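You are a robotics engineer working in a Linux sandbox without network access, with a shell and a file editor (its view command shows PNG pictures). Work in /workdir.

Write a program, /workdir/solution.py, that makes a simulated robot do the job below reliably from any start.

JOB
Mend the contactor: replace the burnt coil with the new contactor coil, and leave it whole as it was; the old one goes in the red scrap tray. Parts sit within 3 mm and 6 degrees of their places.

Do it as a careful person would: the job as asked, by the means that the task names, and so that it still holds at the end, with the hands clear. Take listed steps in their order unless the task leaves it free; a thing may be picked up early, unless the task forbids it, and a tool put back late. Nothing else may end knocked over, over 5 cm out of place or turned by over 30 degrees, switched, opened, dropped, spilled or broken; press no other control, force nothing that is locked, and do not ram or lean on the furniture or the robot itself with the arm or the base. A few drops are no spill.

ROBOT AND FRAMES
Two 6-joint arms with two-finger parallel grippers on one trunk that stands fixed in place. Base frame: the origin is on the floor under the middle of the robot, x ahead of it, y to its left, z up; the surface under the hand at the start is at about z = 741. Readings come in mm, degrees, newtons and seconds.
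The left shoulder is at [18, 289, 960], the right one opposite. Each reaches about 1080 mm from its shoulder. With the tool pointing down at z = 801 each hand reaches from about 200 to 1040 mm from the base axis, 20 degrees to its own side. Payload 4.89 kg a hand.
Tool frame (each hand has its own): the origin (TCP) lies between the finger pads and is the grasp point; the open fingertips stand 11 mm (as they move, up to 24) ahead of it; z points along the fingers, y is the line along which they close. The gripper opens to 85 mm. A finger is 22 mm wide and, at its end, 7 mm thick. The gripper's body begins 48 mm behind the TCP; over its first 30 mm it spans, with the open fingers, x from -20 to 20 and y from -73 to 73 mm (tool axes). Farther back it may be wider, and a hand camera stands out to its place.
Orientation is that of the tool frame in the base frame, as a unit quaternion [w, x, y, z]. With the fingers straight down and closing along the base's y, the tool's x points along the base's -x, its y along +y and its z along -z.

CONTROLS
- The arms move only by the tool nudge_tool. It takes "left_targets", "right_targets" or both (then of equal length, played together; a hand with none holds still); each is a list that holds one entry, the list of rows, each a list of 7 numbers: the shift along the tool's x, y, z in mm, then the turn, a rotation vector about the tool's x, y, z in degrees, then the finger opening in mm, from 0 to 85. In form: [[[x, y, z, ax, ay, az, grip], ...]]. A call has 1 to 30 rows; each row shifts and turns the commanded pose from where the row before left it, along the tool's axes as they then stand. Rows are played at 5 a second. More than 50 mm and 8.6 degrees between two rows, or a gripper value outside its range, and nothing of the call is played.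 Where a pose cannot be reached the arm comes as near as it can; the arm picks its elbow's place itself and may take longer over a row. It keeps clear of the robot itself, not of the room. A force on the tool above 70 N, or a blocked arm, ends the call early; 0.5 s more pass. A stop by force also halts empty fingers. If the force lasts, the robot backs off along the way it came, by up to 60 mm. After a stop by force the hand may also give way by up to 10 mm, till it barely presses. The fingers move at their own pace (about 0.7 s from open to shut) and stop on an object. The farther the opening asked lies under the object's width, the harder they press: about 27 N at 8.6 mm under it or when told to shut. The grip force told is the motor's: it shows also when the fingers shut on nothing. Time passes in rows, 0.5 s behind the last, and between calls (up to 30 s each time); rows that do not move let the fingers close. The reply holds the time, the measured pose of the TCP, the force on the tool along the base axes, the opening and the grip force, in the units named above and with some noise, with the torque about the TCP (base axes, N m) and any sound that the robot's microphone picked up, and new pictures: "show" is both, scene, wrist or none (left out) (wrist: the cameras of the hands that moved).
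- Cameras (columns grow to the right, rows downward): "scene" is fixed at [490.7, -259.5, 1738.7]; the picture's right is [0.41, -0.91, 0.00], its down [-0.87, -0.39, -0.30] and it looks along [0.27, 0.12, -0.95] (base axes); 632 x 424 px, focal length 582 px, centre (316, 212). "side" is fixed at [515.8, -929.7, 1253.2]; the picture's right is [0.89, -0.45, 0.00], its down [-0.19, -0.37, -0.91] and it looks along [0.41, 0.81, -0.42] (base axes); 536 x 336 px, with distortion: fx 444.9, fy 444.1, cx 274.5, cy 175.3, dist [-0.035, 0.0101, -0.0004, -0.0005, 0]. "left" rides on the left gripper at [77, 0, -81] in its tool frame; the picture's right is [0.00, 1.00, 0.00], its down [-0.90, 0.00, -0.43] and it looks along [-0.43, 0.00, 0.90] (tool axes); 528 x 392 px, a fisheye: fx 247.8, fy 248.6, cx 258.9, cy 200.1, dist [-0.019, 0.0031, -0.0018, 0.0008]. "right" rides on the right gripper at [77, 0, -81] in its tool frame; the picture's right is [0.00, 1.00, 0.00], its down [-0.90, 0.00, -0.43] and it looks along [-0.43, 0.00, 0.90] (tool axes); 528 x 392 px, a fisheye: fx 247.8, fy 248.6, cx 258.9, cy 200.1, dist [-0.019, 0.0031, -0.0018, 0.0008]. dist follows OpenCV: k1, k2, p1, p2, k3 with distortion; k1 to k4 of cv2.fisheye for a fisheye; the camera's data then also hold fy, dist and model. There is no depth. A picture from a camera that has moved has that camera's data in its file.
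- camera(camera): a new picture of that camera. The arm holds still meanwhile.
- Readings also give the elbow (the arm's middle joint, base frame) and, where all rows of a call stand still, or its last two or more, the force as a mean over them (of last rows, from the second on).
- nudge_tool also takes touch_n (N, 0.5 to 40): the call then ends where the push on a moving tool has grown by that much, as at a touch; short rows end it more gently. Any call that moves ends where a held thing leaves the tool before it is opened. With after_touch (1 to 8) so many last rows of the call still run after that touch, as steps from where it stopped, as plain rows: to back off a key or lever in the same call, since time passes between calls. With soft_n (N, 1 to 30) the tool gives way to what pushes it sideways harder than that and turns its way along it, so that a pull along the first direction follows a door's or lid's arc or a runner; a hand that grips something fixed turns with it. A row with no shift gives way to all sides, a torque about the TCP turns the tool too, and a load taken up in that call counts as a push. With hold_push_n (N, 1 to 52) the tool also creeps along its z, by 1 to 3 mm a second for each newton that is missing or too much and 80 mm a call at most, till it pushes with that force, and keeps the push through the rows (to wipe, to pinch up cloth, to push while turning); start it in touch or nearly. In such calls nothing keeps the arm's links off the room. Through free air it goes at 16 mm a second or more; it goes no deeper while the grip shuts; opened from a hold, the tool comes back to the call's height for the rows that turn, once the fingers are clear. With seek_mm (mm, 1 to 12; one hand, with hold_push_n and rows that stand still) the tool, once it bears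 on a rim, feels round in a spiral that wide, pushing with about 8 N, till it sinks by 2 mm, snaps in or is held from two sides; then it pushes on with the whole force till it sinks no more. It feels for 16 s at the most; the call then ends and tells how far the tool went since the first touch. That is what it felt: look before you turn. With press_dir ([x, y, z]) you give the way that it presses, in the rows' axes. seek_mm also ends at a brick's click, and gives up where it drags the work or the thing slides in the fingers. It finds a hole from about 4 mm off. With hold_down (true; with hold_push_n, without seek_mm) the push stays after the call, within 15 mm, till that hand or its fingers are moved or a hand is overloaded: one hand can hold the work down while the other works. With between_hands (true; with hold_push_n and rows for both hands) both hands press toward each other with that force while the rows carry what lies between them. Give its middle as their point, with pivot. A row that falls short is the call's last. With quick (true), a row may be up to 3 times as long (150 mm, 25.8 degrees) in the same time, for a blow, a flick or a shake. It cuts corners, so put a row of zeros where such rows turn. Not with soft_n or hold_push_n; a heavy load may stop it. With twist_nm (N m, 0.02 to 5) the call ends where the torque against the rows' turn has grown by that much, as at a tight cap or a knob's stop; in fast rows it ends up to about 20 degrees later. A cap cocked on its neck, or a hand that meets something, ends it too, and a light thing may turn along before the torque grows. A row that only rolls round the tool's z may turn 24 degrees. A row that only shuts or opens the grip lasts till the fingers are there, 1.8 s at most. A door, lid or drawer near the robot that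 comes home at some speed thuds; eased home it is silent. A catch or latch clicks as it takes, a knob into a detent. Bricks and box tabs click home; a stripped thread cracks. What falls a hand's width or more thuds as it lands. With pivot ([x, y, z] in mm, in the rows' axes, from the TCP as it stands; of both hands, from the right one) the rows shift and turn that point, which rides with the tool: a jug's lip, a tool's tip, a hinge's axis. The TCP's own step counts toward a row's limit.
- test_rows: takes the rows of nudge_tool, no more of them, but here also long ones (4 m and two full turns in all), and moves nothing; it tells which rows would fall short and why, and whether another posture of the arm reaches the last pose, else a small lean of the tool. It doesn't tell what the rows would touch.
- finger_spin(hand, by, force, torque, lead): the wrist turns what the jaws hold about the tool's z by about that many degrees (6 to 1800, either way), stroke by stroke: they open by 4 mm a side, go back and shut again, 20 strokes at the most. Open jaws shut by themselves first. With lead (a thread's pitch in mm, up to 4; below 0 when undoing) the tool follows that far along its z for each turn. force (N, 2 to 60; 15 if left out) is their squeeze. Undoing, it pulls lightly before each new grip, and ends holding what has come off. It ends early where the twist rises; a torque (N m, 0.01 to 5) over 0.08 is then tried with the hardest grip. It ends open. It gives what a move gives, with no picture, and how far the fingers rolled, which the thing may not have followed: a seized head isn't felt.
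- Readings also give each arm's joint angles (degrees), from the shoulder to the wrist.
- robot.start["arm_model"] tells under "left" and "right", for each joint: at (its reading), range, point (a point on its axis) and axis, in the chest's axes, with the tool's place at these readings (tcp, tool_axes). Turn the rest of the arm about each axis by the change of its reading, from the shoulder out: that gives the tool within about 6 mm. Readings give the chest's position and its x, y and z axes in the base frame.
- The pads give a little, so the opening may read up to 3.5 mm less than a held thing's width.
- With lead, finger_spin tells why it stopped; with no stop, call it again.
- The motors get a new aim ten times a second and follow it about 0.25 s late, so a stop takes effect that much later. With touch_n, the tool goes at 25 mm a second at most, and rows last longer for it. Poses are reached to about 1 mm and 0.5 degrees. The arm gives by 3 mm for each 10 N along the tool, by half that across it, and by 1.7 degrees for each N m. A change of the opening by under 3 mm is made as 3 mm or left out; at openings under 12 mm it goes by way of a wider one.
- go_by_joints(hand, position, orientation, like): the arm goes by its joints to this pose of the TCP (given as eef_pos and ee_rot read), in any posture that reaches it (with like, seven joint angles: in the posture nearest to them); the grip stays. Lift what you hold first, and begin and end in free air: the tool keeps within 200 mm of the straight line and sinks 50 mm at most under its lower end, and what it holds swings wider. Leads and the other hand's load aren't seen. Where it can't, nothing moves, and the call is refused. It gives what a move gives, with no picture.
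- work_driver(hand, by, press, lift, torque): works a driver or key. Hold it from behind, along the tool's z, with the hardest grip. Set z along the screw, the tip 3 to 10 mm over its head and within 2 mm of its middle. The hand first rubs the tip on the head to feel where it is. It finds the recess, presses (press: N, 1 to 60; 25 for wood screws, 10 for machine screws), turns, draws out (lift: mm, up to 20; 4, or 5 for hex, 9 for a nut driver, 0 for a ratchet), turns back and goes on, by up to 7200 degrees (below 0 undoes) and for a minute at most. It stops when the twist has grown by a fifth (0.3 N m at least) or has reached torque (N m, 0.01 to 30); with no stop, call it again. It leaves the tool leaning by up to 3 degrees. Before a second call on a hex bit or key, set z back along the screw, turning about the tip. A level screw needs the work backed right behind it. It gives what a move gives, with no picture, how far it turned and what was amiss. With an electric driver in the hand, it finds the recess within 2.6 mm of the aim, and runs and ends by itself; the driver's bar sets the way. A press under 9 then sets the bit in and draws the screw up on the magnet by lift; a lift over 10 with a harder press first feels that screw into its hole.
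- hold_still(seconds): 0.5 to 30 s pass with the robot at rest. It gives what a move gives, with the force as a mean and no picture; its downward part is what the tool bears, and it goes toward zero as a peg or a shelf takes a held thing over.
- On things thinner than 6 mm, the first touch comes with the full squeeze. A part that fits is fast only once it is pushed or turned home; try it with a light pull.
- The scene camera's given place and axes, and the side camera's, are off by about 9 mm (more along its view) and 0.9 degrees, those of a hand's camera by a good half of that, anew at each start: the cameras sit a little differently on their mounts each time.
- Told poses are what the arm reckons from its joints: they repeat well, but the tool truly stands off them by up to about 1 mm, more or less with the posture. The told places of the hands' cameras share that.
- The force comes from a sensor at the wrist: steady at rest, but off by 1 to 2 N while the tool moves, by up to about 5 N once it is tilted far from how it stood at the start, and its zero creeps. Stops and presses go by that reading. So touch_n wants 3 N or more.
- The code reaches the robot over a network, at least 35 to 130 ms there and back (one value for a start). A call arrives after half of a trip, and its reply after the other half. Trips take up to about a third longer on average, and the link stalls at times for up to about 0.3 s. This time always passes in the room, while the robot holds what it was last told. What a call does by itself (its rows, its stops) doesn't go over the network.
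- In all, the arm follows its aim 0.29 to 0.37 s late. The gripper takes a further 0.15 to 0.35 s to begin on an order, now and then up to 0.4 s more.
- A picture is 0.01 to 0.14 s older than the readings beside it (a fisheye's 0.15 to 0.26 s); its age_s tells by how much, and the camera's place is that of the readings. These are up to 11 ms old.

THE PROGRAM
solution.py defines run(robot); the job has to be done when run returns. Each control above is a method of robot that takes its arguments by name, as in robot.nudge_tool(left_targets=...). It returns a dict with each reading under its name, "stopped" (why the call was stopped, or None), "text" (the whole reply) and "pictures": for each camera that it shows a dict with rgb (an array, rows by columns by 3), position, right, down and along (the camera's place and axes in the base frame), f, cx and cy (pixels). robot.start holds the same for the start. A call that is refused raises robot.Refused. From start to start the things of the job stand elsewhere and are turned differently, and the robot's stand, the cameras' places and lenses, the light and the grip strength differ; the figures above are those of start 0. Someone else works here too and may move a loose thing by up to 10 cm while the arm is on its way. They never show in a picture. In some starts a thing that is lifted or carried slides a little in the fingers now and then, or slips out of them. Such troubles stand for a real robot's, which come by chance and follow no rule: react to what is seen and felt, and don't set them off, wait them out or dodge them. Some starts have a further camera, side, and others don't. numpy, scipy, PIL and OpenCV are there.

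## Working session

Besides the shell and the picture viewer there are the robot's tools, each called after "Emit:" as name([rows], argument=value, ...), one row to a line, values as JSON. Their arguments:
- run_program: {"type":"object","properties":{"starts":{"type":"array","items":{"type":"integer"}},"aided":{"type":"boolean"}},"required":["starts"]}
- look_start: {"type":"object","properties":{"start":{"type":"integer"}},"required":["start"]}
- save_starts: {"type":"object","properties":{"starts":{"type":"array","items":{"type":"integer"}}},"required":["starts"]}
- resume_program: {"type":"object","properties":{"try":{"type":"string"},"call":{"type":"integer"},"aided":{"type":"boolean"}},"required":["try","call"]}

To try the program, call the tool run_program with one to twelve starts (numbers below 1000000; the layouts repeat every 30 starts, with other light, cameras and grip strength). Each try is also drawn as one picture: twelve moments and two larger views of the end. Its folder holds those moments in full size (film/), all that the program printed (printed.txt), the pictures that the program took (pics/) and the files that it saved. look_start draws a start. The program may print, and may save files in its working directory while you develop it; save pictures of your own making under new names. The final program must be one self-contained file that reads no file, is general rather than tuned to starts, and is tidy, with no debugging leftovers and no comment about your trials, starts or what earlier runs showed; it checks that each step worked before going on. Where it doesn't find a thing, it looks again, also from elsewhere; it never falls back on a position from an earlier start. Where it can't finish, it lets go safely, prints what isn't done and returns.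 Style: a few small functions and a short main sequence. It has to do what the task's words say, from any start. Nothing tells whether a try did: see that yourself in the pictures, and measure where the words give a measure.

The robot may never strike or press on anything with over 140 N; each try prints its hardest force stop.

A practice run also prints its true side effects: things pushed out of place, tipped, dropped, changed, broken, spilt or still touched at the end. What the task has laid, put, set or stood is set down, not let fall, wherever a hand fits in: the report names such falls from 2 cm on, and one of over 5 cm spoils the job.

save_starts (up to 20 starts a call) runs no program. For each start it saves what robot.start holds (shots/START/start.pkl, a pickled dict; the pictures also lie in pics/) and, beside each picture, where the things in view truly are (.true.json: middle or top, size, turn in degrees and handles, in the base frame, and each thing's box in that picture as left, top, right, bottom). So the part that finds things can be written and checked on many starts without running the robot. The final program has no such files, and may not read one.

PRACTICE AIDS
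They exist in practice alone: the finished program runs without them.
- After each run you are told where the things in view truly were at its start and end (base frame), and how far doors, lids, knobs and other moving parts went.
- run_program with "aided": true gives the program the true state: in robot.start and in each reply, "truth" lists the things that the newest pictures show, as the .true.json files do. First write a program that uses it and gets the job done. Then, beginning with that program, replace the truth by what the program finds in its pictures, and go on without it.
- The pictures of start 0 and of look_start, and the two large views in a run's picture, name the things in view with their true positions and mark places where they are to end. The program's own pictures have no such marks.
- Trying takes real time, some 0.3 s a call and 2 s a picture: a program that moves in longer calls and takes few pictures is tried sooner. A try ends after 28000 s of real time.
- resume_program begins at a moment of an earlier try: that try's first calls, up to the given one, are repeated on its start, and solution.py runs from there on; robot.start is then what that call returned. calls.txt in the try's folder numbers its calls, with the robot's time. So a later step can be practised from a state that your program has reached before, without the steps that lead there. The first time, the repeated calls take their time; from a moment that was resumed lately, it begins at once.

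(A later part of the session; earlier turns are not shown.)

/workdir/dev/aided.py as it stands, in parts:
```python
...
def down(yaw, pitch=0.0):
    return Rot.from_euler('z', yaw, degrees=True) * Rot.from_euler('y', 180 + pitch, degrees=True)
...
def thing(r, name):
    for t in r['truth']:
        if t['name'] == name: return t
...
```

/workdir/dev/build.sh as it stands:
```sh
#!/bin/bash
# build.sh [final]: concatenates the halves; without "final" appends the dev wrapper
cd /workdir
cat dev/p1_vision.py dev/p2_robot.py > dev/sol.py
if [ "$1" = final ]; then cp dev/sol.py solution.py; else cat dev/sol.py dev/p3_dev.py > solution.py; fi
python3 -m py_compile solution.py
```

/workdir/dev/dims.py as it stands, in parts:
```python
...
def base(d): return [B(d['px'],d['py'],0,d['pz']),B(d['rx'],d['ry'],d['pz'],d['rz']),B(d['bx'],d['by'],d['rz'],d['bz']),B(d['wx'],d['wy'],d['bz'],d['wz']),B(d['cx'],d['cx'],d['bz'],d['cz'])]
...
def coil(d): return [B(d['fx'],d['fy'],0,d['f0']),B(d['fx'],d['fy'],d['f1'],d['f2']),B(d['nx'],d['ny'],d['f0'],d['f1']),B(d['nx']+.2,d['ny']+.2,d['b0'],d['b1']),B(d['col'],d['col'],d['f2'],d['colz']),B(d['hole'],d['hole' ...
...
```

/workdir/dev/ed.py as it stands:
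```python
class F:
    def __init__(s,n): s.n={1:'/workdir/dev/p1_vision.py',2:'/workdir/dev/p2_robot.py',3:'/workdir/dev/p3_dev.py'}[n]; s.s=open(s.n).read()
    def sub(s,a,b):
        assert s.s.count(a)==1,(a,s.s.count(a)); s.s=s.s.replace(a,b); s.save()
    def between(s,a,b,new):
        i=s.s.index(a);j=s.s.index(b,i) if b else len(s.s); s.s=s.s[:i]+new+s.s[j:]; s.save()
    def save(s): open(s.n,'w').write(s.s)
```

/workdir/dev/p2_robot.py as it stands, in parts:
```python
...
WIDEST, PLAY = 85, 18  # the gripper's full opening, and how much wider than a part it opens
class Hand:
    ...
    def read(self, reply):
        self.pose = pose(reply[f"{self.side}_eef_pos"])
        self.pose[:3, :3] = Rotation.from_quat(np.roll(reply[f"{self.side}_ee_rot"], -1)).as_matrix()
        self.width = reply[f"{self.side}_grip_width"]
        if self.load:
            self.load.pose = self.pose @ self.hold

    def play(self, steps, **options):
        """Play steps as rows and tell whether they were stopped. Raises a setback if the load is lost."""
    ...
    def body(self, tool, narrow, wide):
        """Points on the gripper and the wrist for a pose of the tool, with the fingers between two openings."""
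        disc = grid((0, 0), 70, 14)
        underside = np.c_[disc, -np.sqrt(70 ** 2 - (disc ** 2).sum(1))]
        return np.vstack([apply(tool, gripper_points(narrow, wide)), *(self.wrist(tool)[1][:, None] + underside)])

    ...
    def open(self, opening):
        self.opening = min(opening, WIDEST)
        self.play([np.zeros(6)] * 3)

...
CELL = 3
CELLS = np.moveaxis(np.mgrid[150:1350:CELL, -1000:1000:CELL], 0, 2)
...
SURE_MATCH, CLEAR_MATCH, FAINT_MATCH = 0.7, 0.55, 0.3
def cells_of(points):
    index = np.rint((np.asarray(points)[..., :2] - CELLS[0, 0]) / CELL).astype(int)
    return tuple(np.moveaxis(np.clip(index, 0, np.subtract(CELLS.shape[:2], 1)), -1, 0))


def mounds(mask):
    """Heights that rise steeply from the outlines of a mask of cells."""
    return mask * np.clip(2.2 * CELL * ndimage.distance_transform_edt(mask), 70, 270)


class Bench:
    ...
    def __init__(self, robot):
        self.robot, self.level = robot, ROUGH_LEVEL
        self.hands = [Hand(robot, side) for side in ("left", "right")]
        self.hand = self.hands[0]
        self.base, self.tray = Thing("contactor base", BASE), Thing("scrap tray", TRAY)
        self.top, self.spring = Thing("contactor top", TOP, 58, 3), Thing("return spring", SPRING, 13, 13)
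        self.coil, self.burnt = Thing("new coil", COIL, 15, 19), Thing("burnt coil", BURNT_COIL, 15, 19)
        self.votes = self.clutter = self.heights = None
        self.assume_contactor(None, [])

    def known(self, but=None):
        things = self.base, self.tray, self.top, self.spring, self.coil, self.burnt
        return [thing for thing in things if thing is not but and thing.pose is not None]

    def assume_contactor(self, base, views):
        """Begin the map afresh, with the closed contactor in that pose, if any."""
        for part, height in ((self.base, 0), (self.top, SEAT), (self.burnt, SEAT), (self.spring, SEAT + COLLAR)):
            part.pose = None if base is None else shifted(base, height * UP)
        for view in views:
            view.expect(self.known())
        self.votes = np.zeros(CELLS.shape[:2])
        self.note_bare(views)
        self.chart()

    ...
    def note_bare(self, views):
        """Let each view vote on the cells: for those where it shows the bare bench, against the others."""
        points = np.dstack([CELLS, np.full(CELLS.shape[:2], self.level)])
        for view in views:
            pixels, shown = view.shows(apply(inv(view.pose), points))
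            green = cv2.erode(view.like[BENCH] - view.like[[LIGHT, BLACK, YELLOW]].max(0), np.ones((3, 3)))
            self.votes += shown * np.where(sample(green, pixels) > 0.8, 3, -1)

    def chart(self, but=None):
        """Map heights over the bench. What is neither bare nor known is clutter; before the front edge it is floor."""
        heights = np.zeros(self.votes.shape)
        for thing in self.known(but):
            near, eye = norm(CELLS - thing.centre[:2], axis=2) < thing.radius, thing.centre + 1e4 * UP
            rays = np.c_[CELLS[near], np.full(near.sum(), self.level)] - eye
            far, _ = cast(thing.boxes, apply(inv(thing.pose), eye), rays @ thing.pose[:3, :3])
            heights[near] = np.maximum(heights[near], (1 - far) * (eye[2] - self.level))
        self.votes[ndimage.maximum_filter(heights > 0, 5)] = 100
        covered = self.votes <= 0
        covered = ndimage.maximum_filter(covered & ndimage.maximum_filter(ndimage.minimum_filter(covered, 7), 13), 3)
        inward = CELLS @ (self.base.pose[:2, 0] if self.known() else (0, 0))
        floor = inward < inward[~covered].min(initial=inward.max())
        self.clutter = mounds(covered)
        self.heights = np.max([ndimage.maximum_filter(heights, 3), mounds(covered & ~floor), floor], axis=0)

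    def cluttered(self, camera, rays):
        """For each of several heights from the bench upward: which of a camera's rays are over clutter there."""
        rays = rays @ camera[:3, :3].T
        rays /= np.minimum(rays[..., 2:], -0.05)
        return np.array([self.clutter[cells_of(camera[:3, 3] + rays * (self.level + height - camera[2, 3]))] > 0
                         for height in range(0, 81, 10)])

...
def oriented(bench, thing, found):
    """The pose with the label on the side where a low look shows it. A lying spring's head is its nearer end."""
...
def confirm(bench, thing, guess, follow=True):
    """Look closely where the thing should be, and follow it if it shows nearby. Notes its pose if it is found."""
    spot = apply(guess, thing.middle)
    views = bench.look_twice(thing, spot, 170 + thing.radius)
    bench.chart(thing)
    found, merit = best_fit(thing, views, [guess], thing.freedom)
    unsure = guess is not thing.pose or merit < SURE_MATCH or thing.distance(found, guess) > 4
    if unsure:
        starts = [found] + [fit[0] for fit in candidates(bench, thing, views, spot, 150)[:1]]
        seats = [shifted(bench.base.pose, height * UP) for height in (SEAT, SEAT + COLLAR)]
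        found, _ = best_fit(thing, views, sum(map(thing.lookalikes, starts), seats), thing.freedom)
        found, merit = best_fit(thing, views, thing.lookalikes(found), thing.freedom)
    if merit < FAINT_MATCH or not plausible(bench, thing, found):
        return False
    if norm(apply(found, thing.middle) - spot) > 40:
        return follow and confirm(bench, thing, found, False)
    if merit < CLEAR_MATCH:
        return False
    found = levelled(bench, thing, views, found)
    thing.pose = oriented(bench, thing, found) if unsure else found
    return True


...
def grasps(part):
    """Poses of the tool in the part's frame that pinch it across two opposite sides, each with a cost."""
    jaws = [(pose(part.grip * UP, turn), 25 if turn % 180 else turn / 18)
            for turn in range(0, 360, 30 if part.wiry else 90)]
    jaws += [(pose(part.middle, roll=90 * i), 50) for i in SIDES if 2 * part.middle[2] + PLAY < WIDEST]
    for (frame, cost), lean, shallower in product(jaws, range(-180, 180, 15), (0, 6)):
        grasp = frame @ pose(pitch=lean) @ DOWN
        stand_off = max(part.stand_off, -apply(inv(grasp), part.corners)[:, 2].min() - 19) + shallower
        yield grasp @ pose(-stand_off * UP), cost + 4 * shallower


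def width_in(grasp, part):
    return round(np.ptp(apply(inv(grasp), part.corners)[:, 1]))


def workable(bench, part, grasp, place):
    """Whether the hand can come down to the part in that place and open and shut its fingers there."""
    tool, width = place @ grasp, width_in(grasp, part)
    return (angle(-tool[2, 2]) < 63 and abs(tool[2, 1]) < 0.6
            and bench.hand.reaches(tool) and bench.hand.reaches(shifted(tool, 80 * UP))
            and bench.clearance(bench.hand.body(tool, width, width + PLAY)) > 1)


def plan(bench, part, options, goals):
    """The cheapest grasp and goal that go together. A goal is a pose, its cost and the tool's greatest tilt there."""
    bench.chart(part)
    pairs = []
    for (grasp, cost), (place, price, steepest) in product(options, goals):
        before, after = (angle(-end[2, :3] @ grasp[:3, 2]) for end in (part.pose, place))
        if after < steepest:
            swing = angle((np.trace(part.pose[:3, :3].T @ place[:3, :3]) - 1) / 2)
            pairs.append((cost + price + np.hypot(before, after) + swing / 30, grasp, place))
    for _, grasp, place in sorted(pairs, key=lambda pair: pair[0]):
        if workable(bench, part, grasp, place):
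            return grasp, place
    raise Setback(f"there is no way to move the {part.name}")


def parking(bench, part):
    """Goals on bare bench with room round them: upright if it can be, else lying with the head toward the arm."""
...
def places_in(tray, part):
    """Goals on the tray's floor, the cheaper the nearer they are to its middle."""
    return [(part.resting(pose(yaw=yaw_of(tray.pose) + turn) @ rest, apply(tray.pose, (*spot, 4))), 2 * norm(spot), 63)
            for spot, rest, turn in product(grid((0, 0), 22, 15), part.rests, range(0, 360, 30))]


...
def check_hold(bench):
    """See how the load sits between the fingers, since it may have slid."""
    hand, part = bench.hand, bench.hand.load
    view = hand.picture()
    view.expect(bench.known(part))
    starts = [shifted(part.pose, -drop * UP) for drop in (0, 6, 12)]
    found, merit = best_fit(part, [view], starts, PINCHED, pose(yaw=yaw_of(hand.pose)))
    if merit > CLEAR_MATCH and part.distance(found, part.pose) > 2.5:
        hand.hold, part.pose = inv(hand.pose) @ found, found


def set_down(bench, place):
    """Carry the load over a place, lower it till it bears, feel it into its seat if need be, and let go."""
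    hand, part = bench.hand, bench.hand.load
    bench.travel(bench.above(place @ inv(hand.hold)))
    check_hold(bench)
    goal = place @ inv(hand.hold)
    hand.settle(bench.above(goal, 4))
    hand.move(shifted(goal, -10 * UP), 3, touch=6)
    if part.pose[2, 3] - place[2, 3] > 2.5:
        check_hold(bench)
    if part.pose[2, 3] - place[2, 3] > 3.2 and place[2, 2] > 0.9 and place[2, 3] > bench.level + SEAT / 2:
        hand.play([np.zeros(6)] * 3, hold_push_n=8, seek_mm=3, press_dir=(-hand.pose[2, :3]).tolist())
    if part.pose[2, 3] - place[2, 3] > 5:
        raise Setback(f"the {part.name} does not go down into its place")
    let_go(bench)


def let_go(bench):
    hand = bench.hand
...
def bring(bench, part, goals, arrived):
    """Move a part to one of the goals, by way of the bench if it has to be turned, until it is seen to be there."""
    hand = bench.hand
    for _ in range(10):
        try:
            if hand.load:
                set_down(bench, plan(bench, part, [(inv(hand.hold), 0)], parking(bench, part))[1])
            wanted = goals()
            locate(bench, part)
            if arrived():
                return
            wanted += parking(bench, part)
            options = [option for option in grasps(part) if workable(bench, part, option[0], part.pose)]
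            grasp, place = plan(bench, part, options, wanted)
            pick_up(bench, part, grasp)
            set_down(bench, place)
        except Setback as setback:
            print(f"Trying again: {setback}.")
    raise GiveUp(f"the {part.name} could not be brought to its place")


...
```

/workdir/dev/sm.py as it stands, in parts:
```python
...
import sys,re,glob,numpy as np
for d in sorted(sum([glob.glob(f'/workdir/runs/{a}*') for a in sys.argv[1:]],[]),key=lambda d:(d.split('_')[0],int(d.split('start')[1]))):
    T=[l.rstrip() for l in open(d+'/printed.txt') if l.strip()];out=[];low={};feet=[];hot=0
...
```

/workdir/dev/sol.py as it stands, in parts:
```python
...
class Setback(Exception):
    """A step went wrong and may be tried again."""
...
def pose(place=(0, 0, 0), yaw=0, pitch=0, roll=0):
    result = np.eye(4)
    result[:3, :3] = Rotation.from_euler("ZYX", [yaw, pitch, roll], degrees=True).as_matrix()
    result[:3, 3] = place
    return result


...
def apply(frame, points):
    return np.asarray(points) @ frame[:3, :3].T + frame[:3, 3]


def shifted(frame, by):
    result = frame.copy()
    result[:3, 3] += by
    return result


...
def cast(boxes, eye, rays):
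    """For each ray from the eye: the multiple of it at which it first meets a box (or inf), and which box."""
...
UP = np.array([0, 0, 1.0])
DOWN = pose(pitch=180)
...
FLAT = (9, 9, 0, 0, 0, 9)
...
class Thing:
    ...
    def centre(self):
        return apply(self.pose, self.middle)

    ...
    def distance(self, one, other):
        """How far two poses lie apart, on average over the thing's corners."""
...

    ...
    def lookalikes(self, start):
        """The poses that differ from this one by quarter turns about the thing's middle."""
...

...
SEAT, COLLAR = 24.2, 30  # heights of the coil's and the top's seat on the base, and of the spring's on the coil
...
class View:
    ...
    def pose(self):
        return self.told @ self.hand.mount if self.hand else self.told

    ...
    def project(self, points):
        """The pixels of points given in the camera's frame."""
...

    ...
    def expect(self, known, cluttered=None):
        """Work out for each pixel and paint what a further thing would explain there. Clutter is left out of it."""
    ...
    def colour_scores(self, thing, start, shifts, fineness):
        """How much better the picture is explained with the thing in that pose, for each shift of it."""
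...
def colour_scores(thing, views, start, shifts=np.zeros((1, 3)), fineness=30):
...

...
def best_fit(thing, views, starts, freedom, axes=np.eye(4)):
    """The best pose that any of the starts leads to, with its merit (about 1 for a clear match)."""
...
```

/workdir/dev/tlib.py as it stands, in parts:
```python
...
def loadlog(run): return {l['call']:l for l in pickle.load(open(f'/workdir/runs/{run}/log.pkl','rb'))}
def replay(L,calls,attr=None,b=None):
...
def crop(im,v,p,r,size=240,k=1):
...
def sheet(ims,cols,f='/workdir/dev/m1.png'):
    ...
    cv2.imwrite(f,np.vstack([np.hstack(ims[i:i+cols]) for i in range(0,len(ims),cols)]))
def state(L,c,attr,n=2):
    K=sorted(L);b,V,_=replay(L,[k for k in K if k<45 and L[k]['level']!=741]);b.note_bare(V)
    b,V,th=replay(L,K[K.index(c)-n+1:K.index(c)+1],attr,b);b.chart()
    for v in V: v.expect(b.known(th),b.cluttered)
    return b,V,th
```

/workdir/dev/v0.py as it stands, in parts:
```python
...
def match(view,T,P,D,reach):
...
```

```bash
cd /workdir/dev && sed -i 's/product(grid((0, 0), 22, 15), part.rests, range(0, 360, 30))/product(grid((0, 0), 22, 15), part.rests, range(0, 360, 15))/' p2_robot.py && ./build.sh && python3 t12.py 30 | grep left;  python3 t12.py 60 | grep left; cd ..; N=9 python3 dev/sm.py 014_start1 014_start2 014_start5 | grep -A9 -E "start(1|2|5) " | cut -c1-160 | grep -v "start1[12]" | head -32
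```

```text
6 left [925.2 165.3] [ 902. 1020.] 30/30/0 30/30/0 15/15/0 45/45/0 0.3s
12 left [940.2 176.3] [ 913. 1030.] 30/30/0 30/30/0 30/30/0 45/45/90 0.2s
6 left [950.3 181.7] [ 922. 1038.] 30/30/0 30/30/0 30/30/0 NONE 0.4s
12 left [965.3 192.7] [ 933. 1048.] 30/30/0 30/30/0 30/30/0 NONE 0.4s
014_start1 OK [232 533s] end, cpu 149 short [229, 230, 231, 232] feet -1.0 -0.1 23.8 56.5 25.4 low new 0.95 tray 0.89 top 0.78 spring 0.58 burnt 0.77
    [44 123s] INJECT contactor top foot [-0. 0. 77.]
    [58 178s] confirm True [0.72, 0.86, 0.78] contactor top at [ 742. -328. 809.] yaw 11 tilt 0 | err [1.5 1.3 0.6] yaw -0.1 truetilt 0
    [58 178s] plan 54 tool [11. -0.] [11. -0.] to [ 561. -357.8 745.1] tilt 0
    [121 288s] INJECT burnt coil foot [ 28. -147. 41.]
    [126 295s] confirm True [0.88, 0.89] scrap tray at [ 770. -475. 759.] yaw -82 tilt 0 | err [0.6 1. 2.1] yaw -90.3 truetilt 0
    [141 335s] INJECT new coil foot [-103. 95. 10.]
    [150 363s] confirm True [1.2, 1.17, 1.17] new coil at [ 639. -232. 762.] yaw -103 tilt 0 | err [0.8 1.1 2.3] yaw -0.0 truetilt 0
    [150 363s] plan 42 tool [-103. -0.] [11. -0.] to [ 741. -327.8 769.3] tilt 0
    [195 443s] confirm False [0.55, 0.55, 0.55] return spring at [ 741. -328. 809.] yaw 11 tilt 0 | err [1. 1.2 2.3] yaw 10.9 truetilt 0
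014_start2 OK [321 675s] end, cpu 173 short [318, 319, 320, 321] feet -0.3 1.5 -3.9 0.4 -2.4 24.1 56.0 25.1 low new 0.92 tray 0.88 top 0.76 spring 0.57 burnt 0.
    [48 128s] INJECT contactor top foot [-96. 19. 89.]
    [53 135s] confirm False [0.07, 0.33, 0.49] contactor top at [ 689. -219. 805.] yaw 126 tilt 98 | err [ 1. -4.4 28.4] yaw 150.2 truetilt 0
    [66 191s] confirm True [0.92, 0.95, 0.94] contactor top at [ 688. -215. 776.] yaw -24 tilt 0 | err [-0.1 0.3 -0.9] yaw 0.3 truetilt 0
    [70 197s] confirm True [0.92, 0.92, 0.92] return spring at [ 817. -231. 801.] yaw 14 tilt 0 | err [ 2.1 0.6 -2. ] yaw -2.9 truetilt 9
    [108 263s] INJECT burnt coil foot [ 37. -145. 20.]
    [113 270s] confirm True [0.88, 0.88] scrap tray at [ 842. -380. 751.] yaw 101 tilt 0 | err [ 0.2 0.3 -0.2] yaw 89.5 truetilt 0
    [121 292s] plan 34 tool [135. -30.] [14. 60.] to [ 642.2 -390.3 758.8] tilt 90
    [130 307s] hold [1.11, 0.91] seen-kept [-0.2 0. 0.8] w 39.6 [-7.5 -0. 5.8] err [ 0.4 0. -3.9] yaw 180.0 truetilt 0
    [135 318s] hold [0.94] seen-kept [-1. 0. 1.6] w 39.6 [-7.5 -0. 5.8] err [-3.6 -0.6 0.9] yaw -179.7 truetilt 88
014_start5 OK [238 518s] end, cpu 117 short [235, 236, 237, 238] feet 0.1 0.2 4.3 24.1 56.2 25.4 low new 0.99 tray 0.94 top 0.92 spring 0.59 burnt 0.79
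    [104 229s] INJECT burnt coil foot [-0. 1. 41.]
    [109 236s] confirm True [0.75, 1.01, 1.02] scrap tray at [ 586. -631. 756.] yaw 84 tilt 0 | err [-2.4 2.3 -0.4] yaw 89.6 truetilt 0
    [150 318s] INJECT new coil foot [-61. 123. 51.]
    [165 370s] confirm True [0.34, 1.21, 1.19] new coil at [ 564. -341. 759.] yaw 93 tilt 0 | err [-0.5 1. -0.3] yaw 0.2 truetilt 0
    [165 370s] plan 17 tool [93. 0.] [-3. 0.] to [ 596.2 -481.9 765.8] tilt 0
    [45 130s] INJECT contactor top foot [-55. 6. 89.]
    [50 138s] confirm False [-0.19, 0.77, 0.78] contactor top at [ 812. -398. 802.] yaw -90 tilt 136 | err [ 294.7 -228.2 31.3] yaw 66.6 truetilt 90
    [63 197s] confirm True [0.97, 1.3, 1.3] contactor top at [ 517. -169. 771.] yaw 144 tilt 90 | err [ 0. 1.3 -0. ] yaw -59.0 truetilt 90
```

```bash
cd /workdir && cat > dev/t13.py <<'E'
"""spring merit on the new coil, with and without the spring"""
from tlib import *
import re
for d in sorted(sum([glob.glob(f'runs/{a}*') for a in sys.argv[1:]],[])):
    run=d.split('/')[-1];T=open(d+'/printed.txt').read();L=loadlog(run);K=sorted(L)
    out=[]
    for name in('new coil','return spring'):
        cs=[int(m[1]) for m in re.finditer(r'\[(\d+) \d+s\] confirm \w+ \[.*?\] '+name,T)]
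        if not cs: continue
        c=cs[-1]
        if L[c]['poses'].get('new coil') is None or L[c]['poses']['new coil'][2,3]-L[c]['level']<20: continue
        b,V,th=state(L,c,'spring');seat=shifted(b.coil.pose,COLLAR*UP)
        f,m=best_fit(th,V,[seat],FLAT);out.append('%.2f (%s) %.1f'%(m,' '.join('%.2f'%colour_scores(th,[v],f)[0] for v in V),norm((f-seat)[:3,3])))
        if name=='return spring': ims=globals().setdefault('ims',[]);ims+=[crop(v.rgb[...,::-1],v,seat[:3,3],32,160) for v in V]
    print(run,*out,sep='   ')
sheet(ims,10)
E
python3 dev/t13.py 011 012 013 014
```

```text
011_start0   0.04 (0.03 0.06) 5.5   0.56 (0.48 0.59) 0.8
011_start12
011_start19   0.00 (0.00 0.00) 0.0
011_start21
011_start26   0.06 (0.06 0.05) 4.5   0.58 (0.49 0.61) 0.4
011_start9   0.05 (0.02 0.07) 4.7   0.64 (0.56 0.66) 1.1
012_start12
012_start19
012_start21   0.08 (0.05 0.10) 5.6   0.64 (0.57 0.65) 0.7
012_start3
012_start4   0.06 (0.04 0.07) 4.9   0.55 (0.46 0.59) 0.8
012_start6
013_start10   0.03 (0.01 0.05) 5.3   0.60 (0.52 0.62) 1.0
013_start12
013_start19
013_start3   0.03 (0.02 0.04) 5.5   0.57 (0.49 0.60) 1.3
013_start6   0.03 (-0.01 0.06) 10.0   0.66 (0.51 0.75) 1.1
013_start7   -0.01 (-0.04 0.03) 5.0   0.61 (0.56 0.60) 0.8
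014_start1   0.04 (0.02 0.04) 5.0   0.58 (0.52 0.59) 0.8
014_start11   0.00 (0.00 0.00) 0.0
014_start12
014_start2   0.08 (0.05 0.11) 5.2   0.57 (0.48 0.60) 1.5
014_start5   0.06 (0.04 0.07) 5.3   0.59 (0.50 0.63) 0.7
014_start8   0.05 (0.03 0.06) 5.3   0.59 (0.55 0.58) 1.3
```

View /workdir/dev/m1.png

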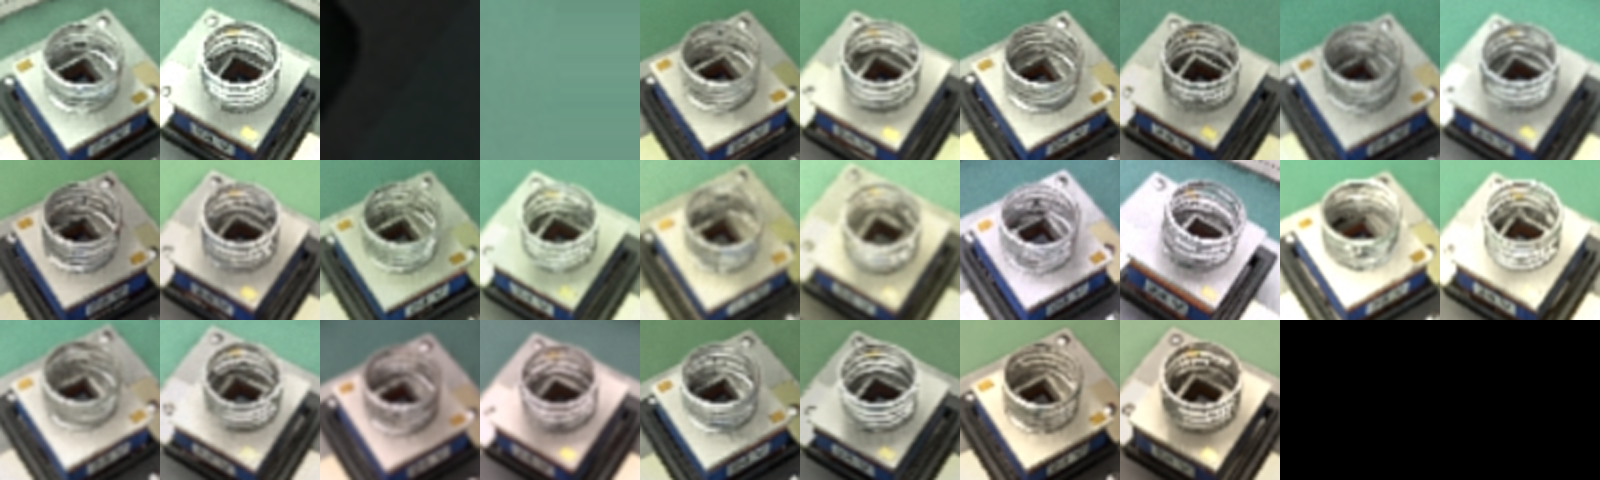

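```bash
cd /workdir/dev && python3 - <<'E'
from ed import F
f=F(2)
f.sub('''def levelled(''','''def match(bench, thing, views, starts, freedom):
    """The best fit and its merit. The spring shows only faintly on a pale coil, so a fit on its seat counts more."""
    found, merit = best_fit(thing, views, starts, freedom)
    on_seat = norm(found[:3, 3] - apply(bench.base.pose, (SEAT + COLLAR) * UP)) < 10
    return found, merit + 0.22 * (thing.wiry and on_seat)


def levelled(''')
f.sub("found, merit = best_fit(thing, views, [guess], thing.freedom)","found, merit = match(bench, thing, views, [guess], thing.freedom)")
f.sub("found, merit = best_fit(thing, views, thing.lookalikes(found), thing.freedom)","found, merit = match(bench, thing, views, thing.lookalikes(found), thing.freedom)")
f.sub("found, merit = best_fit(part, [view], [part.pose], FLAT)","found, merit = match(bench, part, [view], [part.pose], FLAT)")
f=F(3)
f.sub('DROPS = {"contactor top": 1, "new coil": 1, "burnt coil": 1}','DROPS = {"contactor top": 1, "new coil": 1, "burnt coil": 1, "return spring": 1}')
E
./build.sh; sed -i "s#glob.glob(f'/workdir/runs/{a}\*')#glob.glob(f'/workdir/runs/{a}'+('' if 'start' in a else '*'))#" sm.py
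```

```text
(no output)
```

Emit:
run_program(starts=[12,11,19,13,14], aided=true)

```text
start 12: the program ran to its end; ended at 532 s after 224 calls; force stops 0; side effects: none; picture: runs/015_start12/film.png
truly, at the start (base frame, mm): contactor coil middle [750.0, 18.0, 764.0], turned -44.0 degrees; contactor top middle [915.0, 160.0, 811.0], turned -57.0 degrees; scrap top [998.0, 35.0, 751.0], turned -60.0 degrees; plug-in timer middle [658.0, 419.0, 781.0], turned -50.0 degrees; plug-in timer middle [706.0, 345.0, 781.0], turned -65.0 degrees; auxiliary contact block middle [734.0, 467.0, 765.0], turned -66.0 degrees; duct cover middle [820.0, 467.0, 753.0], turned -54.0 degrees
truly, at the end (base frame, mm): contactor coil middle [914.0, 160.0, 788.0], turned -57.0 degrees; contactor top middle [915.0, 160.0, 811.0], turned -56.0 degrees; burnt coil middle [1000.0, 35.0, 768.0], turned -101.0 degrees; scrap top [998.0, 35.0, 751.0], turned -60.0 degrees; red scrap tray middle [998.0, 35.0, 761.0], turned -60.0 degrees; leaflet middle [1142.0, 313.0, 880.0], turned -59.0 degrees; plug-in timer middle [706.0, 345.0, 781.0], turned -65.0 degrees; duct cover middle [820.0, 467.0, 753.0], turned -54.0 degrees; offcut tin middle [671.0, -648.0, 825.0], turned 131.0 degrees; duct cover middle [877.0, 504.0, 753.0], turned -59.0 degrees; plug-in timer middle [658.0, 419.0, 781.0], turned -50.0 degrees; auxiliary contact block middle [734.0, 467.0, 765.0], turned -66.0 degrees

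start 11: the program ran to its end; ended at 659 s after 228 calls; force stops 0; side effects: none; picture: runs/015_start11/film.png
truly, at the start (base frame, mm): contactor coil middle [551.0, -243.0, 760.0], turned -9.0 degrees; contactor top middle [701.0, -430.0, 807.0], turned -92.0 degrees; scrap top [695.0, -580.0, 747.0], turned -95.0 degrees; plug-in timer middle [643.0, -70.0, 777.0], turned -85.0 degrees; plug-in timer middle [640.0, -157.0, 777.0], turned -100.0 degrees; red scrap tray middle [695.0, -580.0, 757.0], turned -95.0 degrees; auxiliary contact block middle [733.0, -75.0, 761.0], turned -101.0 degrees
truly, at the end (base frame, mm): contactor coil middle [552.0, -181.0, 760.0], turned 66.0 degrees; return spring middle [561.0, -520.0, 753.0], turned -92.0 degrees; contactor top middle [520.0, -410.0, 783.0], turned -92.0 degrees; burnt coil middle [715.0, -567.0, 767.0], turned 26.0 degrees; scrap top [695.0, -578.0, 747.0], turned -95.0 degrees; plug-in timer middle [643.0, -70.0, 777.0], turned -85.0 degrees; plug-in timer middle [640.0, -157.0, 777.0], turned -100.0 degrees; auxiliary contact block middle [733.0, -75.0, 761.0], turned -101.0 degrees; duct cover middle [803.0, -126.0, 749.0], turned -89.0 degrees; duct cover middle [871.0, -129.0, 749.0], turned -94.0 degrees

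start 19: the program ran to its end; ended at 434 s after 177 calls; force stops 0; side effects: rb timer1 tipped; rb timer1 was pushed out of place; picture: runs/015_start19/film.png
truly, at the start (base frame, mm): contactor coil middle [922.0, -248.0, 755.0], turned 47.0 degrees; contactor top middle [790.0, -244.0, 802.0], turned -76.0 degrees; scrap top [826.0, -389.0, 742.0], turned -79.0 degrees; plug-in timer middle [634.0, 87.0, 771.0], turned -69.0 degrees; plug-in timer middle [656.0, 1.0, 771.0], turned -84.0 degrees; auxiliary contact block middle [722.0, 106.0, 756.0], turned -85.0 degrees; duct cover middle [804.0, 77.0, 744.0], turned -73.0 degrees; red scrap tray middle [826.0, -389.0, 752.0], turned -79.0 degrees
truly, at the end (base frame, mm): contactor coil middle [922.0, -248.0, 755.0], turned 47.0 degrees; return spring middle [769.0, -105.0, 753.0], turned 104.0 degrees; contactor top middle [611.0, -273.0, 778.0], turned -76.0 degrees; burnt coil middle [790.0, -244.0, 779.0], turned -76.0 degrees; scrap top [826.0, -389.0, 742.0], turned -79.0 degrees; plug-in timer middle [758.0, -57.0, 758.0], turned 106.0 degrees; duct cover middle [804.0, 77.0, 744.0], turned -73.0 degrees; auxiliary contact block middle [722.0, 106.0, 756.0], turned -85.0 degrees; plug-in timer middle [634.0, 87.0, 771.0], turned -69.0 degrees; duct cover middle [870.0, 93.0, 744.0], turned -78.0 degrees; red scrap tray middle [826.0, -389.0, 752.0], turned -79.0 degrees; leaflet middle [1084.0, -235.0, 871.0], turned -71.0 degrees; fuse cartridge middle [664.0, 541.0, 763.0], turned -76.0 degrees; fuse cartridge middle [652.0, 604.0, 763.0], turned -76.0 degrees; fuse cartridge middle [633.0, 665.0, 763.0], turned -76.0 degrees

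start 13: the program ran to its end; ended at 606 s after 276 calls; force stops 0; side effects: none; picture: runs/015_start13/film.png
truly, at the start (base frame, mm): contactor coil middle [674.0, -223.0, 752.0], turned 23.0 degrees; contactor top middle [700.0, -427.0, 799.0], turned -92.0 degrees; scrap top [696.0, -577.0, 739.0], turned -95.0 degrees; plug-in timer middle [639.0, -67.0, 768.0], turned -85.0 degrees; plug-in timer middle [636.0, -155.0, 768.0], turned -100.0 degrees; red scrap tray middle [696.0, -577.0, 749.0], turned -95.0 degrees; auxiliary contact block middle [728.0, -72.0, 753.0], turned -101.0 degrees; duct cover middle [799.0, -122.0, 741.0], turned -89.0 degrees
truly, at the end (base frame, mm): contactor coil middle [699.0, -427.0, 776.0], turned -92.0 degrees; contactor top middle [700.0, -427.0, 799.0], turned -92.0 degrees; burnt coil middle [697.0, -576.0, 756.0], turned -95.0 degrees; scrap top [696.0, -577.0, 739.0], turned -95.0 degrees; red scrap tray middle [696.0, -577.0, 749.0], turned -95.0 degrees; leaflet middle [939.0, -509.0, 868.0], turned -83.0 degrees; plug-in timer middle [636.0, -154.0, 768.0], turned -100.0 degrees; duct cover middle [799.0, -122.0, 741.0], turned -89.0 degrees; duct cover middle [867.0, -124.0, 741.0], turned -94.0 degrees; plug-in timer middle [639.0, -67.0, 768.0], turned -85.0 degrees; auxiliary contact block middle [728.0, -72.0, 753.0], turned -101.0 degrees

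start 14: the program ran to its end; ended at 520 s after 182 calls; force stops 0; side effects: none; picture: runs/015_start14/film.png
truly, at the start (base frame, mm): contactor coil middle [629.0, -336.0, 765.0], turned 46.0 degrees; contactor top middle [596.0, -459.0, 812.0], turned -91.0 degrees; scrap top [594.0, -609.0, 752.0], turned -94.0 degrees; plug-in timer middle [530.0, -100.0, 781.0], turned -84.0 degrees; auxiliary contact block middle [620.0, -103.0, 766.0], turned -100.0 degrees; plug-in timer middle [529.0, -188.0, 781.0], turned -99.0 degrees; duct cover middle [691.0, -152.0, 754.0], turned -88.0 degrees; duct cover middle [759.0, -153.0, 754.0], turned -93.0 degrees; red scrap tray middle [594.0, -609.0, 762.0], turned -94.0 degrees; leaflet middle [924.0, 116.0, 880.0], turned -91.0 degrees
truly, at the end (base frame, mm): contactor coil middle [649.0, -268.0, 765.0], turned 46.0 degrees; return spring middle [485.0, -305.0, 758.0], turned -88.0 degrees; contactor top middle [416.0, -458.0, 788.0], turned -91.0 degrees; burnt coil middle [592.0, -608.0, 769.0], turned -94.0 degrees; scrap top [594.0, -609.0, 752.0], turned -94.0 degrees; red scrap tray middle [594.0, -609.0, 762.0], turned -94.0 degrees; leaflet middle [826.0, -521.0, 880.0], turned -77.0 degrees; plug-in timer middle [529.0, -188.0, 781.0], turned -99.0 degrees; duct cover middle [691.0, -152.0, 754.0], turned -88.0 degrees; fuse cartridge middle [676.0, 460.0, 773.0], turned -91.0 degrees; fuse cartridge middle [679.0, 396.0, 773.0], turned -91.0 degrees; plug-in timer middle [530.0, -100.0, 781.0], turned -84.0 degrees; duct cover middle [759.0, -153.0, 754.0], turned -93.0 degrees; auxiliary contact block middle [620.0, -103.0, 766.0], turned -100.0 degrees; fuse cartridge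 middle [674.0, 332.0, 773.0], turned -91.0 degrees
```

```bash
cd /workdir && N=14 python3 dev/sm.py 015_start11 015_start14 | cut -c1-165;  N=22 python3 dev/sm.py 015_start19 | cut -c1-165
```

```text
015_start11 FAIL [228 659s] end, cpu 260 feet 0.4 -0.1 -0.0 low new 1.21 tray 0.94 top 0.93 spring 0.99 burnt 0.70
    [47 129s] INJECT contactor top foot [-55. 7. 90.]
    [52 137s] confirm False [-0.2, 0.87, 0.87] contactor top at [ 532. -278. 770.] yaw -126 tilt 178 | err [ -0.6 6.3 -12.6] yaw -0.2 truetilt 180
    [65 198s] confirm True [0.99, 0.98, 0.93] contactor top at [ 533. -283. 782.] yaw -126 tilt 180 | err [-0.1 0.9 -0.9] yaw 0.2 truetilt 180
    [65 198s] plan 44 tool [-126. -30.] [-2. 60.] to [ 559.5 -410.8 781.8] tilt 90
    [89 262s] confirm True [1.06, 1.05, 1.06] contactor top at [ 529. -409. 779.] yaw -1 tilt 81 | err [ 0.1 0.5 -1.4] yaw -0.0 truetilt 80
    [89 262s] plan 20 tool [ -1. -36.] [-2. 45.] to [ 520.3 -409.4 742.8] tilt 0
    [151 374s] INJECT burnt coil foot [ -6. -122. 63.]
    [156 381s] confirm True [0.94, 0.94] scrap tray at [ 695. -577. 757.] yaw -95 tilt 0 | err [-0.1 0.9 -0.2] yaw -89.5 truetilt 0
    [165 410s] confirm True [0.22, 0.79, 0.79] burnt coil at [ 715. -567. 766.] yaw -170 tilt 90 | err [-0.1 0.5 -0.6] yaw 73.7 truetilt 90
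    [170 433s] confirm False [-0.27, 0.33, 0.46] new coil at [ 717. -443. 829.] yaw -176 tilt 21 | err [ 164.9 -262.4 69.1] yaw 28.4 truetilt 0
    [174 449s] search False [0.1, 0.14, 0.2] 7s new coil at [ 316. -340. 774.] yaw -28 tilt 93 | err [-236.2 -159.2 13.6] yaw 176.0 truetilt 0
    [182 475s] confirm False [0.03, 0.65, 0.65] new coil at [ 778. -573. 831.] yaw -175 tilt 53 | err [ 226.2 -392.2 71.3] yaw 29.0 truetilt 0
    [182 475s] search False [] 17s new coil at [ 778. -573. 831.] yaw -175 tilt 53 | err [ 226.2 -392.2 71.3] yaw 29.0 truetilt 0
    [190 506s] confirm False [0.01, 0.43, 0.49] new coil at [ 713. -423. 832.] yaw -0 tilt 31 | err [ 160.6 -242.3 72.3] yaw -156.0 truetilt 0
015_start14 FAIL [182 520s] end, cpu 217 feet -0.2 4.4 low new 1.21 tray 0.90 top 0.93 spring 0.82 burnt 0.79
    [73 169s] INJECT return spring foot [-80. 140. 25.]
    [82 189s] confirm True [-0.89, 1.38, 1.38] return spring at [ 484. -304. 759.] yaw -0 tilt 0 | err [-1. 0.8 0.9] yaw -2.0 truetilt 0
    [116 255s] confirm False [-0.26, 0.11, 0.27] new coil at [ 618. -454. 768.] yaw 167 tilt 41 | err [ -31. -185.7 2.8] yaw 30.9 truetilt 0
    [120 273s] search False [0.41, 0.54, 0.19] 8s new coil at [ 668. -113. 768.] yaw -56 tilt 68 | err [ 19.2 154.9 3.2] yaw 168.4 truetilt 0
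    [124 287s] search False [0.12, 0.23, 0.17] 7s new coil at [ 603. -454. 820.] yaw 145 tilt 85 | err [ -46.1 -186.1 55.3] yaw 9.1 truetilt 0
    [128 300s] search False [0.03, 0.32, 0.2] 6s new coil at [ 725. -679. 783.] yaw 148 tilt 114 | err [ 75.7 -411.3 17.6] yaw 12.4 truetilt 0
    [136 326s] confirm False [0.24, 0.5, 0.5] new coil at [ 526. -200. 758.] yaw -9 tilt 160 | err [-123.2 67.6 -7. ] yaw -145.3 truetilt 0
    [136 326s] search False [] 18s new coil at [ 526. -200. 758.] yaw -9 tilt 160 | err [-123.2 67.6 -7. ] yaw -145.3 truetilt 0
    [148 377s] confirm False [0.2, 0.46, 0.46] new coil at [ 591. -607. 770.] yaw -4 tilt 0 | err [ -58.2 -339.2 4.7] yaw -139.6 truetilt 0
    [148 377s] confirm False [] new coil at [ 591. -607. 770.] yaw -4 tilt 0 | err [ -58.2 -339.2 4.7] yaw -139.6 truetilt 0
    [148 377s] search False [] 30s new coil at [ 591. -607. 770.] yaw -4 tilt 0 | err [ -58.2 -339.2 4.7] yaw -139.6 truetilt 0
    [152 397s] search False [0.04, 0.01, 0.03] 6s new coil at [ 524. -204. 773.] yaw -71 tilt 93 | err [-124.6 64.2 7.8] yaw 152.5 truetilt 0
    [156 411s] search False [0.28, 0.41, 0.38] 7s new coil at [ 756. -643. 782.] yaw -171 tilt 108 | err [ 107.5 -374.6 17. ] yaw 52.9 truetilt 0
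    [160 427s] search False [0.13, 0.22, 0.19] 8s new coil at [893. -90. 789.] yaw -76 tilt 77 | err [244.1 177.9 23.9] yaw 148.0 truetilt 0
015_start19 FAIL [177 434s] end, cpu 156 feet -1.2 0.0 6.6 low new 1.19 tray 1.17 top 0.96 spring 0.92
    [45 121s] INJECT contactor top foot [-0. -0. 54.]
    [54 150s] confirm True [0.84, 0.99, 0.96] contactor top at [ 790. -243. 801.] yaw 14 tilt 0 | err [-0.3 -0.2 -2.2] yaw 0.0 truetilt 0
    [54 150s] plan 48 tool [14. 0.] [14. -0.] to [ 609.2 -273.6 737.4] tilt 0
    [67 174s] hold [0.82] seen-kept [ 0. -0. -2.] w 56.1 [-0. 0. 60.6] err [-0.6 0.5 -2.9] yaw 0.4 truetilt 1
    [89 210s] INJECT return spring foot [-5. 39. 71.]
    [99 231s] confirm False [-0.3, 0.34, 0.34] return spring at [ 761. -285. 752.] yaw 60 tilt 90 | err [ 84.7 -250.8 -0.5] yaw -102.1 truetilt 90
    [99 231s] confirm False [] return spring at [ 761. -285. 752.] yaw 60 tilt 90 | err [ 84.7 -250.8 -0.5] yaw -102.1 truetilt 90
    [107 258s] confirm False [0.36, 0.42, 0.42] return spring at [ 749. -250. 752.] yaw -170 tilt 90 | err [ 73. -215.9 -0.5] yaw 28.5 truetilt 90
    [107 258s] search False [] 15s return spring at [ 749. -250. 752.] yaw -170 tilt 90 | err [ 73. -215.9 -0.5] yaw 28.5 truetilt 90
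    [112 272s] search False [0.21, 0.14, 0.12] 8s return spring at [ 858. -161. 752.] yaw -11 tilt 90
    [124 310s] confirm False [0.33, 0.27, 0.27] return spring at [ 748. -223. 752.] yaw 161 tilt 90 | err [ 71.5 -189.1 -0.5] yaw -0.6 truetilt 90
    [124 310s] confirm False [] return spring at [ 748. -223. 752.] yaw 161 tilt 90 | err [ 71.5 -189.1 -0.5] yaw -0.6 truetilt 90
    [124 310s] search False [] 19s return spring at [ 748. -223. 752.] yaw 161 tilt 90 | err [ 71.5 -189.1 -0.5] yaw -0.6 truetilt 90
    [132 338s] confirm True [0.31, 1.0, 1.0] return spring at [676. -34. 752.] yaw 162 tilt 90 | err [-0.2 -0.4 -0.5] yaw -0.5 truetilt 90
    [132 338s] plan 7 tool [-109. 15.] [-76. 15.] to [ 779. -101.2 752.5] tilt 90
    [147 369s] hold [-0.42] seen-kept [-9.1 0.1 34.6] w 23.5 [ 0.1 10. 14. ] err [115.7 72.8 14. ] yaw 21.8 truetilt 90
    [159 396s] confirm True [0.02, 1.16, 1.16] return spring at [ 654. -175. 752.] yaw 176 tilt 90 | err [ 0.4 1.2 -0.5] yaw 3.9 truetilt 90
    [170 422s] hold [0.76] seen-kept [0. 0. 0.] w 19.9 [-0.1 10. 6. ] err [0.3 1.3 6.3] yaw -1.4 truetilt 90
    [173 426s] hold [0.51] seen-kept [0. 0. 7.] w 19.9 [-0.1 10. 6. ] err [0. 1.4 6.1] yaw 3.0 truetilt 90
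    Trying again: the return spring does not go down into its place.
    Trying again: there is no way to move the return spring.
    Trying again: there is no way to move the return spring.
```

```bash
cd /workdir/dev && cat > e21.py <<'E'
from ed import F
f=F(2)
f.sub("self.votes = self.clutter = self.heights = None","self.votes = self.clutter = self.heights = self.room = None")
f.sub('''        self.votes = np.zeros(CELLS.shape[:2])
        self.note_bare(views)
''','''        self.votes, self.clutter = np.zeros(CELLS.shape[:2]), np.ones(CELLS.shape[:2])
        self.note_bare(views)
        self.explain(self.known())
''')
f.between("    def chart(self, but=None):","    def cluttered",'''    def relief(self, things):
        """How high the things stand over each cell."""
        heights = np.zeros(self.votes.shape)
        for thing in things:
            near, eye = norm(CELLS - thing.centre[:2], axis=2) < thing.radius, thing.centre + 1e4 * UP
            rays = np.c_[CELLS[near], np.full(near.sum(), self.level)] - eye
            far, _ = cast(thing.boxes, apply(inv(thing.pose), eye), rays @ thing.pose[:3, :3])
            heights[near] = np.maximum(heights[near], (1 - far) * (eye[2] - self.level))
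        return grown(heights, 1)

    def explain(self, things):
        """Take things that have been found for the first time out of the clutter."""
        self.clutter[grown(self.relief(things), 2) > 0] = 0

    def chart(self, but=None):
        """Map heights over the bench. Clutter is what has never been seen bare; before the front edge it is floor."""
        heights = self.relief(self.known(but))
        self.votes[(grown(heights, 2) > 0) & (self.clutter == 0)] = 100
        covered = (self.votes <= 0) & grown(~grown(self.votes > 0, 3), 6)
        inward = CELLS @ (self.base.pose[:2, 0] if self.known() else (0, 0))
        floor = inward < inward[~covered].min(initial=inward.max())
        self.clutter = mounds(covered & (self.clutter > 0))
        self.heights = np.max([heights, mounds(grown(covered & ~floor, 1)), floor], axis=0)
        self.room = CELL * ndimage.distance_transform_edt(~covered)

''')
f.sub('''def mounds(''','''def grown(values, steps):
    return ndimage.maximum_filter(values, 2 * steps + 1)


def mounds(''')
f.sub('''    found = levelled(bench, thing, views, found)
    thing.pose = oriented(bench, thing, found) if unsure else found
    return True
''','''    found, first_time = levelled(bench, thing, views, found), thing.pose is None
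    thing.pose = oriented(bench, thing, found) if unsure else found
    if first_time:
        bench.explain([thing])
    bench.chart()
    return True
''')
f.between("    jaws = [(pose(part.grip","def width_in",'''    jaws = [(pose(part.grip * UP, turn), shallower, 4 * shallower + (25 if turn % 180 else turn / 18))
            for turn in range(0, 360, 30 if part.wiry else 90) for shallower in (0, 6)]
    jaws += [(pose(part.middle, roll=90 * i), shallower, 4 * shallower + 50)
             for i in SIDES for shallower in (0, 6, 11) if 2 * part.middle[2] + PLAY < WIDEST]
    for (frame, shallower, cost), lean in product(jaws, range(-180, 180, 15)):
        grasp = frame @ pose(pitch=lean) @ DOWN
        stand_off = max(part.stand_off, -apply(inv(grasp), part.corners)[:, 2].min() - 19) + shallower
        yield grasp @ pose(-stand_off * UP), cost


''')
f.sub('''def plan(bench''','''def open_grasps(bench, part):
    """The grasps that are workable where the part lies. They cost more the nearer they bring the hand to clutter."""
    bench.chart(part)
    for grasp, cost in grasps(part):
        if workable(bench, part, grasp, part.pose):
            points = bench.hand.body(part.pose @ grasp, 0, width_in(grasp, part) + PLAY)
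            room = bench.room[cells_of(points[points[:, 2] < bench.level + 80])].min(initial=15)
            yield grasp, cost + (15 - room) ** 2


def plan(bench''')
f.sub('''            wanted += parking(bench, part)
            options = [option for option in grasps(part) if workable(bench, part, option[0], part.pose)]
            grasp, place = plan(bench, part, options, wanted)
''','''            grasp, place = plan(bench, part, list(open_grasps(bench, part)), wanted + parking(bench, part))
''')
f.sub('''                set_down(bench, plan(bench, part, [(inv(hand.hold), 0)], parking(bench, part))[1])
''','''                grasp = inv(shifted(hand.hold, 6 * UP))
                set_down(bench, plan(bench, part, [(grasp, 0)], parking(bench, part))[1])
''')
f.sub("since it may have slid.","since it may have slid down.")
f.sub("if merit > CLEAR_MATCH and part.distance(found, part.pose) > 2.5:","if merit > CLEAR_MATCH and part.pose[2, 3] - found[2, 3] > 2.5:")
f.between('''    if part.pose[2, 3] - place[2, 3] > 3.2 and''','''    let_go(bench)


def let_go''','''    on_seat = apply(place, part.corners)[:, 2].min() > bench.level + SEAT / 2
    if on_seat and part.pose[2, 3] - place[2, 3] > 3.2:
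        hand.play([np.zeros(6)] * 3, hold_push_n=8, seek_mm=3, press_dir=(-hand.pose[2, :3]).tolist())
    if part.pose[2, 3] - place[2, 3] > (5 if on_seat else 12):
        bench.votes[norm(CELLS - part.centre[:2], axis=2) < part.radius] = -6
        raise Setback(f"the {part.name} does not go down into its place")
''')
E
python3 e21.py && ./build.sh && python3 - <<'E'
s=open('/workdir/dev/tlib.py').read()
i=s.index('def state(')
s=s[:i]+'''def state(L,c,attr,n=2):
    K=sorted(L);b,V,_=replay(L,[k for k in K if k<min(c,85) and L[k]['level']!=741]);b.note_bare(V);b.explain(b.known())
    b,V,th=replay(L,K[K.index(c)-n+1:K.index(c)+1],attr,b);b.chart()
    for v in V: v.expect(b.known(th),b.cluttered)
    return b,V,th
'''
open('/workdir/dev/tlib.py','w').write(s)
E
cat > t11.py <<'E'
from tlib import *
ims=[]
for run,c,c2 in(('015_start19',132,140),('013_start19',103,107),('013_start7',88,94)):
    L=loadlog(run);b,V,th=state(L,c,'spring');th.pose=L[min(k for k in L if k>c)]['poses']['return spring']
    b.note_bare(V);b.hand=b.hands[1];b.chart()
    opts=list(open_grasps(b,th));print(len(opts),sorted(round(o[1]) for o in opts))
    g,p=plan(b,th,opts,parking(b,th));T=th.pose@g;print(Rotation.from_matrix((T@DOWN)[:3,:3]).as_euler('ZYX',degrees=True), width_in(g,th),inv(g)[:3,3])
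    P=b.hand.body(T,width_in(g,th),width_in(g,th)+18);P=P[P[:,2]<b.level+70]
    for v in V:
        im=cv2.resize(np.ascontiguousarray(v.rgb[...,::-1]),None,fx=2,fy=2)
        for q in v.project(apply(inv(v.pose),P)): cv2.circle(im,tuple(int(x) for x in (q+.5)*2),1,(0,0,255),-1)
        ims.append(crop(im,v,th.centre,70,260,2))
sheet(ims,6)
E
python3 t11.py
```

```text
15 [59, 59, 74, 74, 74, 74, 74, 94, 94, 94, 94, 94, 94, 105, 115]
[-108.5   15.     0. ] 20 [ 0. 10. 13.]
20 [50, 50, 57, 57, 74, 74, 74, 74, 74, 76, 81, 81, 94, 94, 94, 94, 94, 94, 101, 101]Traceback (most recent call last):
  File "/workdir/dev/t11.py", line 7, in <module>
    g,p=plan(b,th,opts,parking(b,th));T=th.pose@g;print(Rotation.from_matrix((T@DOWN)[:3,:3]).as_euler('ZYX',degrees=True), width_in(g,th),inv(g)[:3,3])
        ~~~~^^^^^^^^^^^^^^^^^^^^^^^^^
  File "/workdir/dev/sol.py", line 909, in plan
    raise Setback(f"there is no way to move the {part.name}")
sol.Setback: there is no way to move the return spring
```

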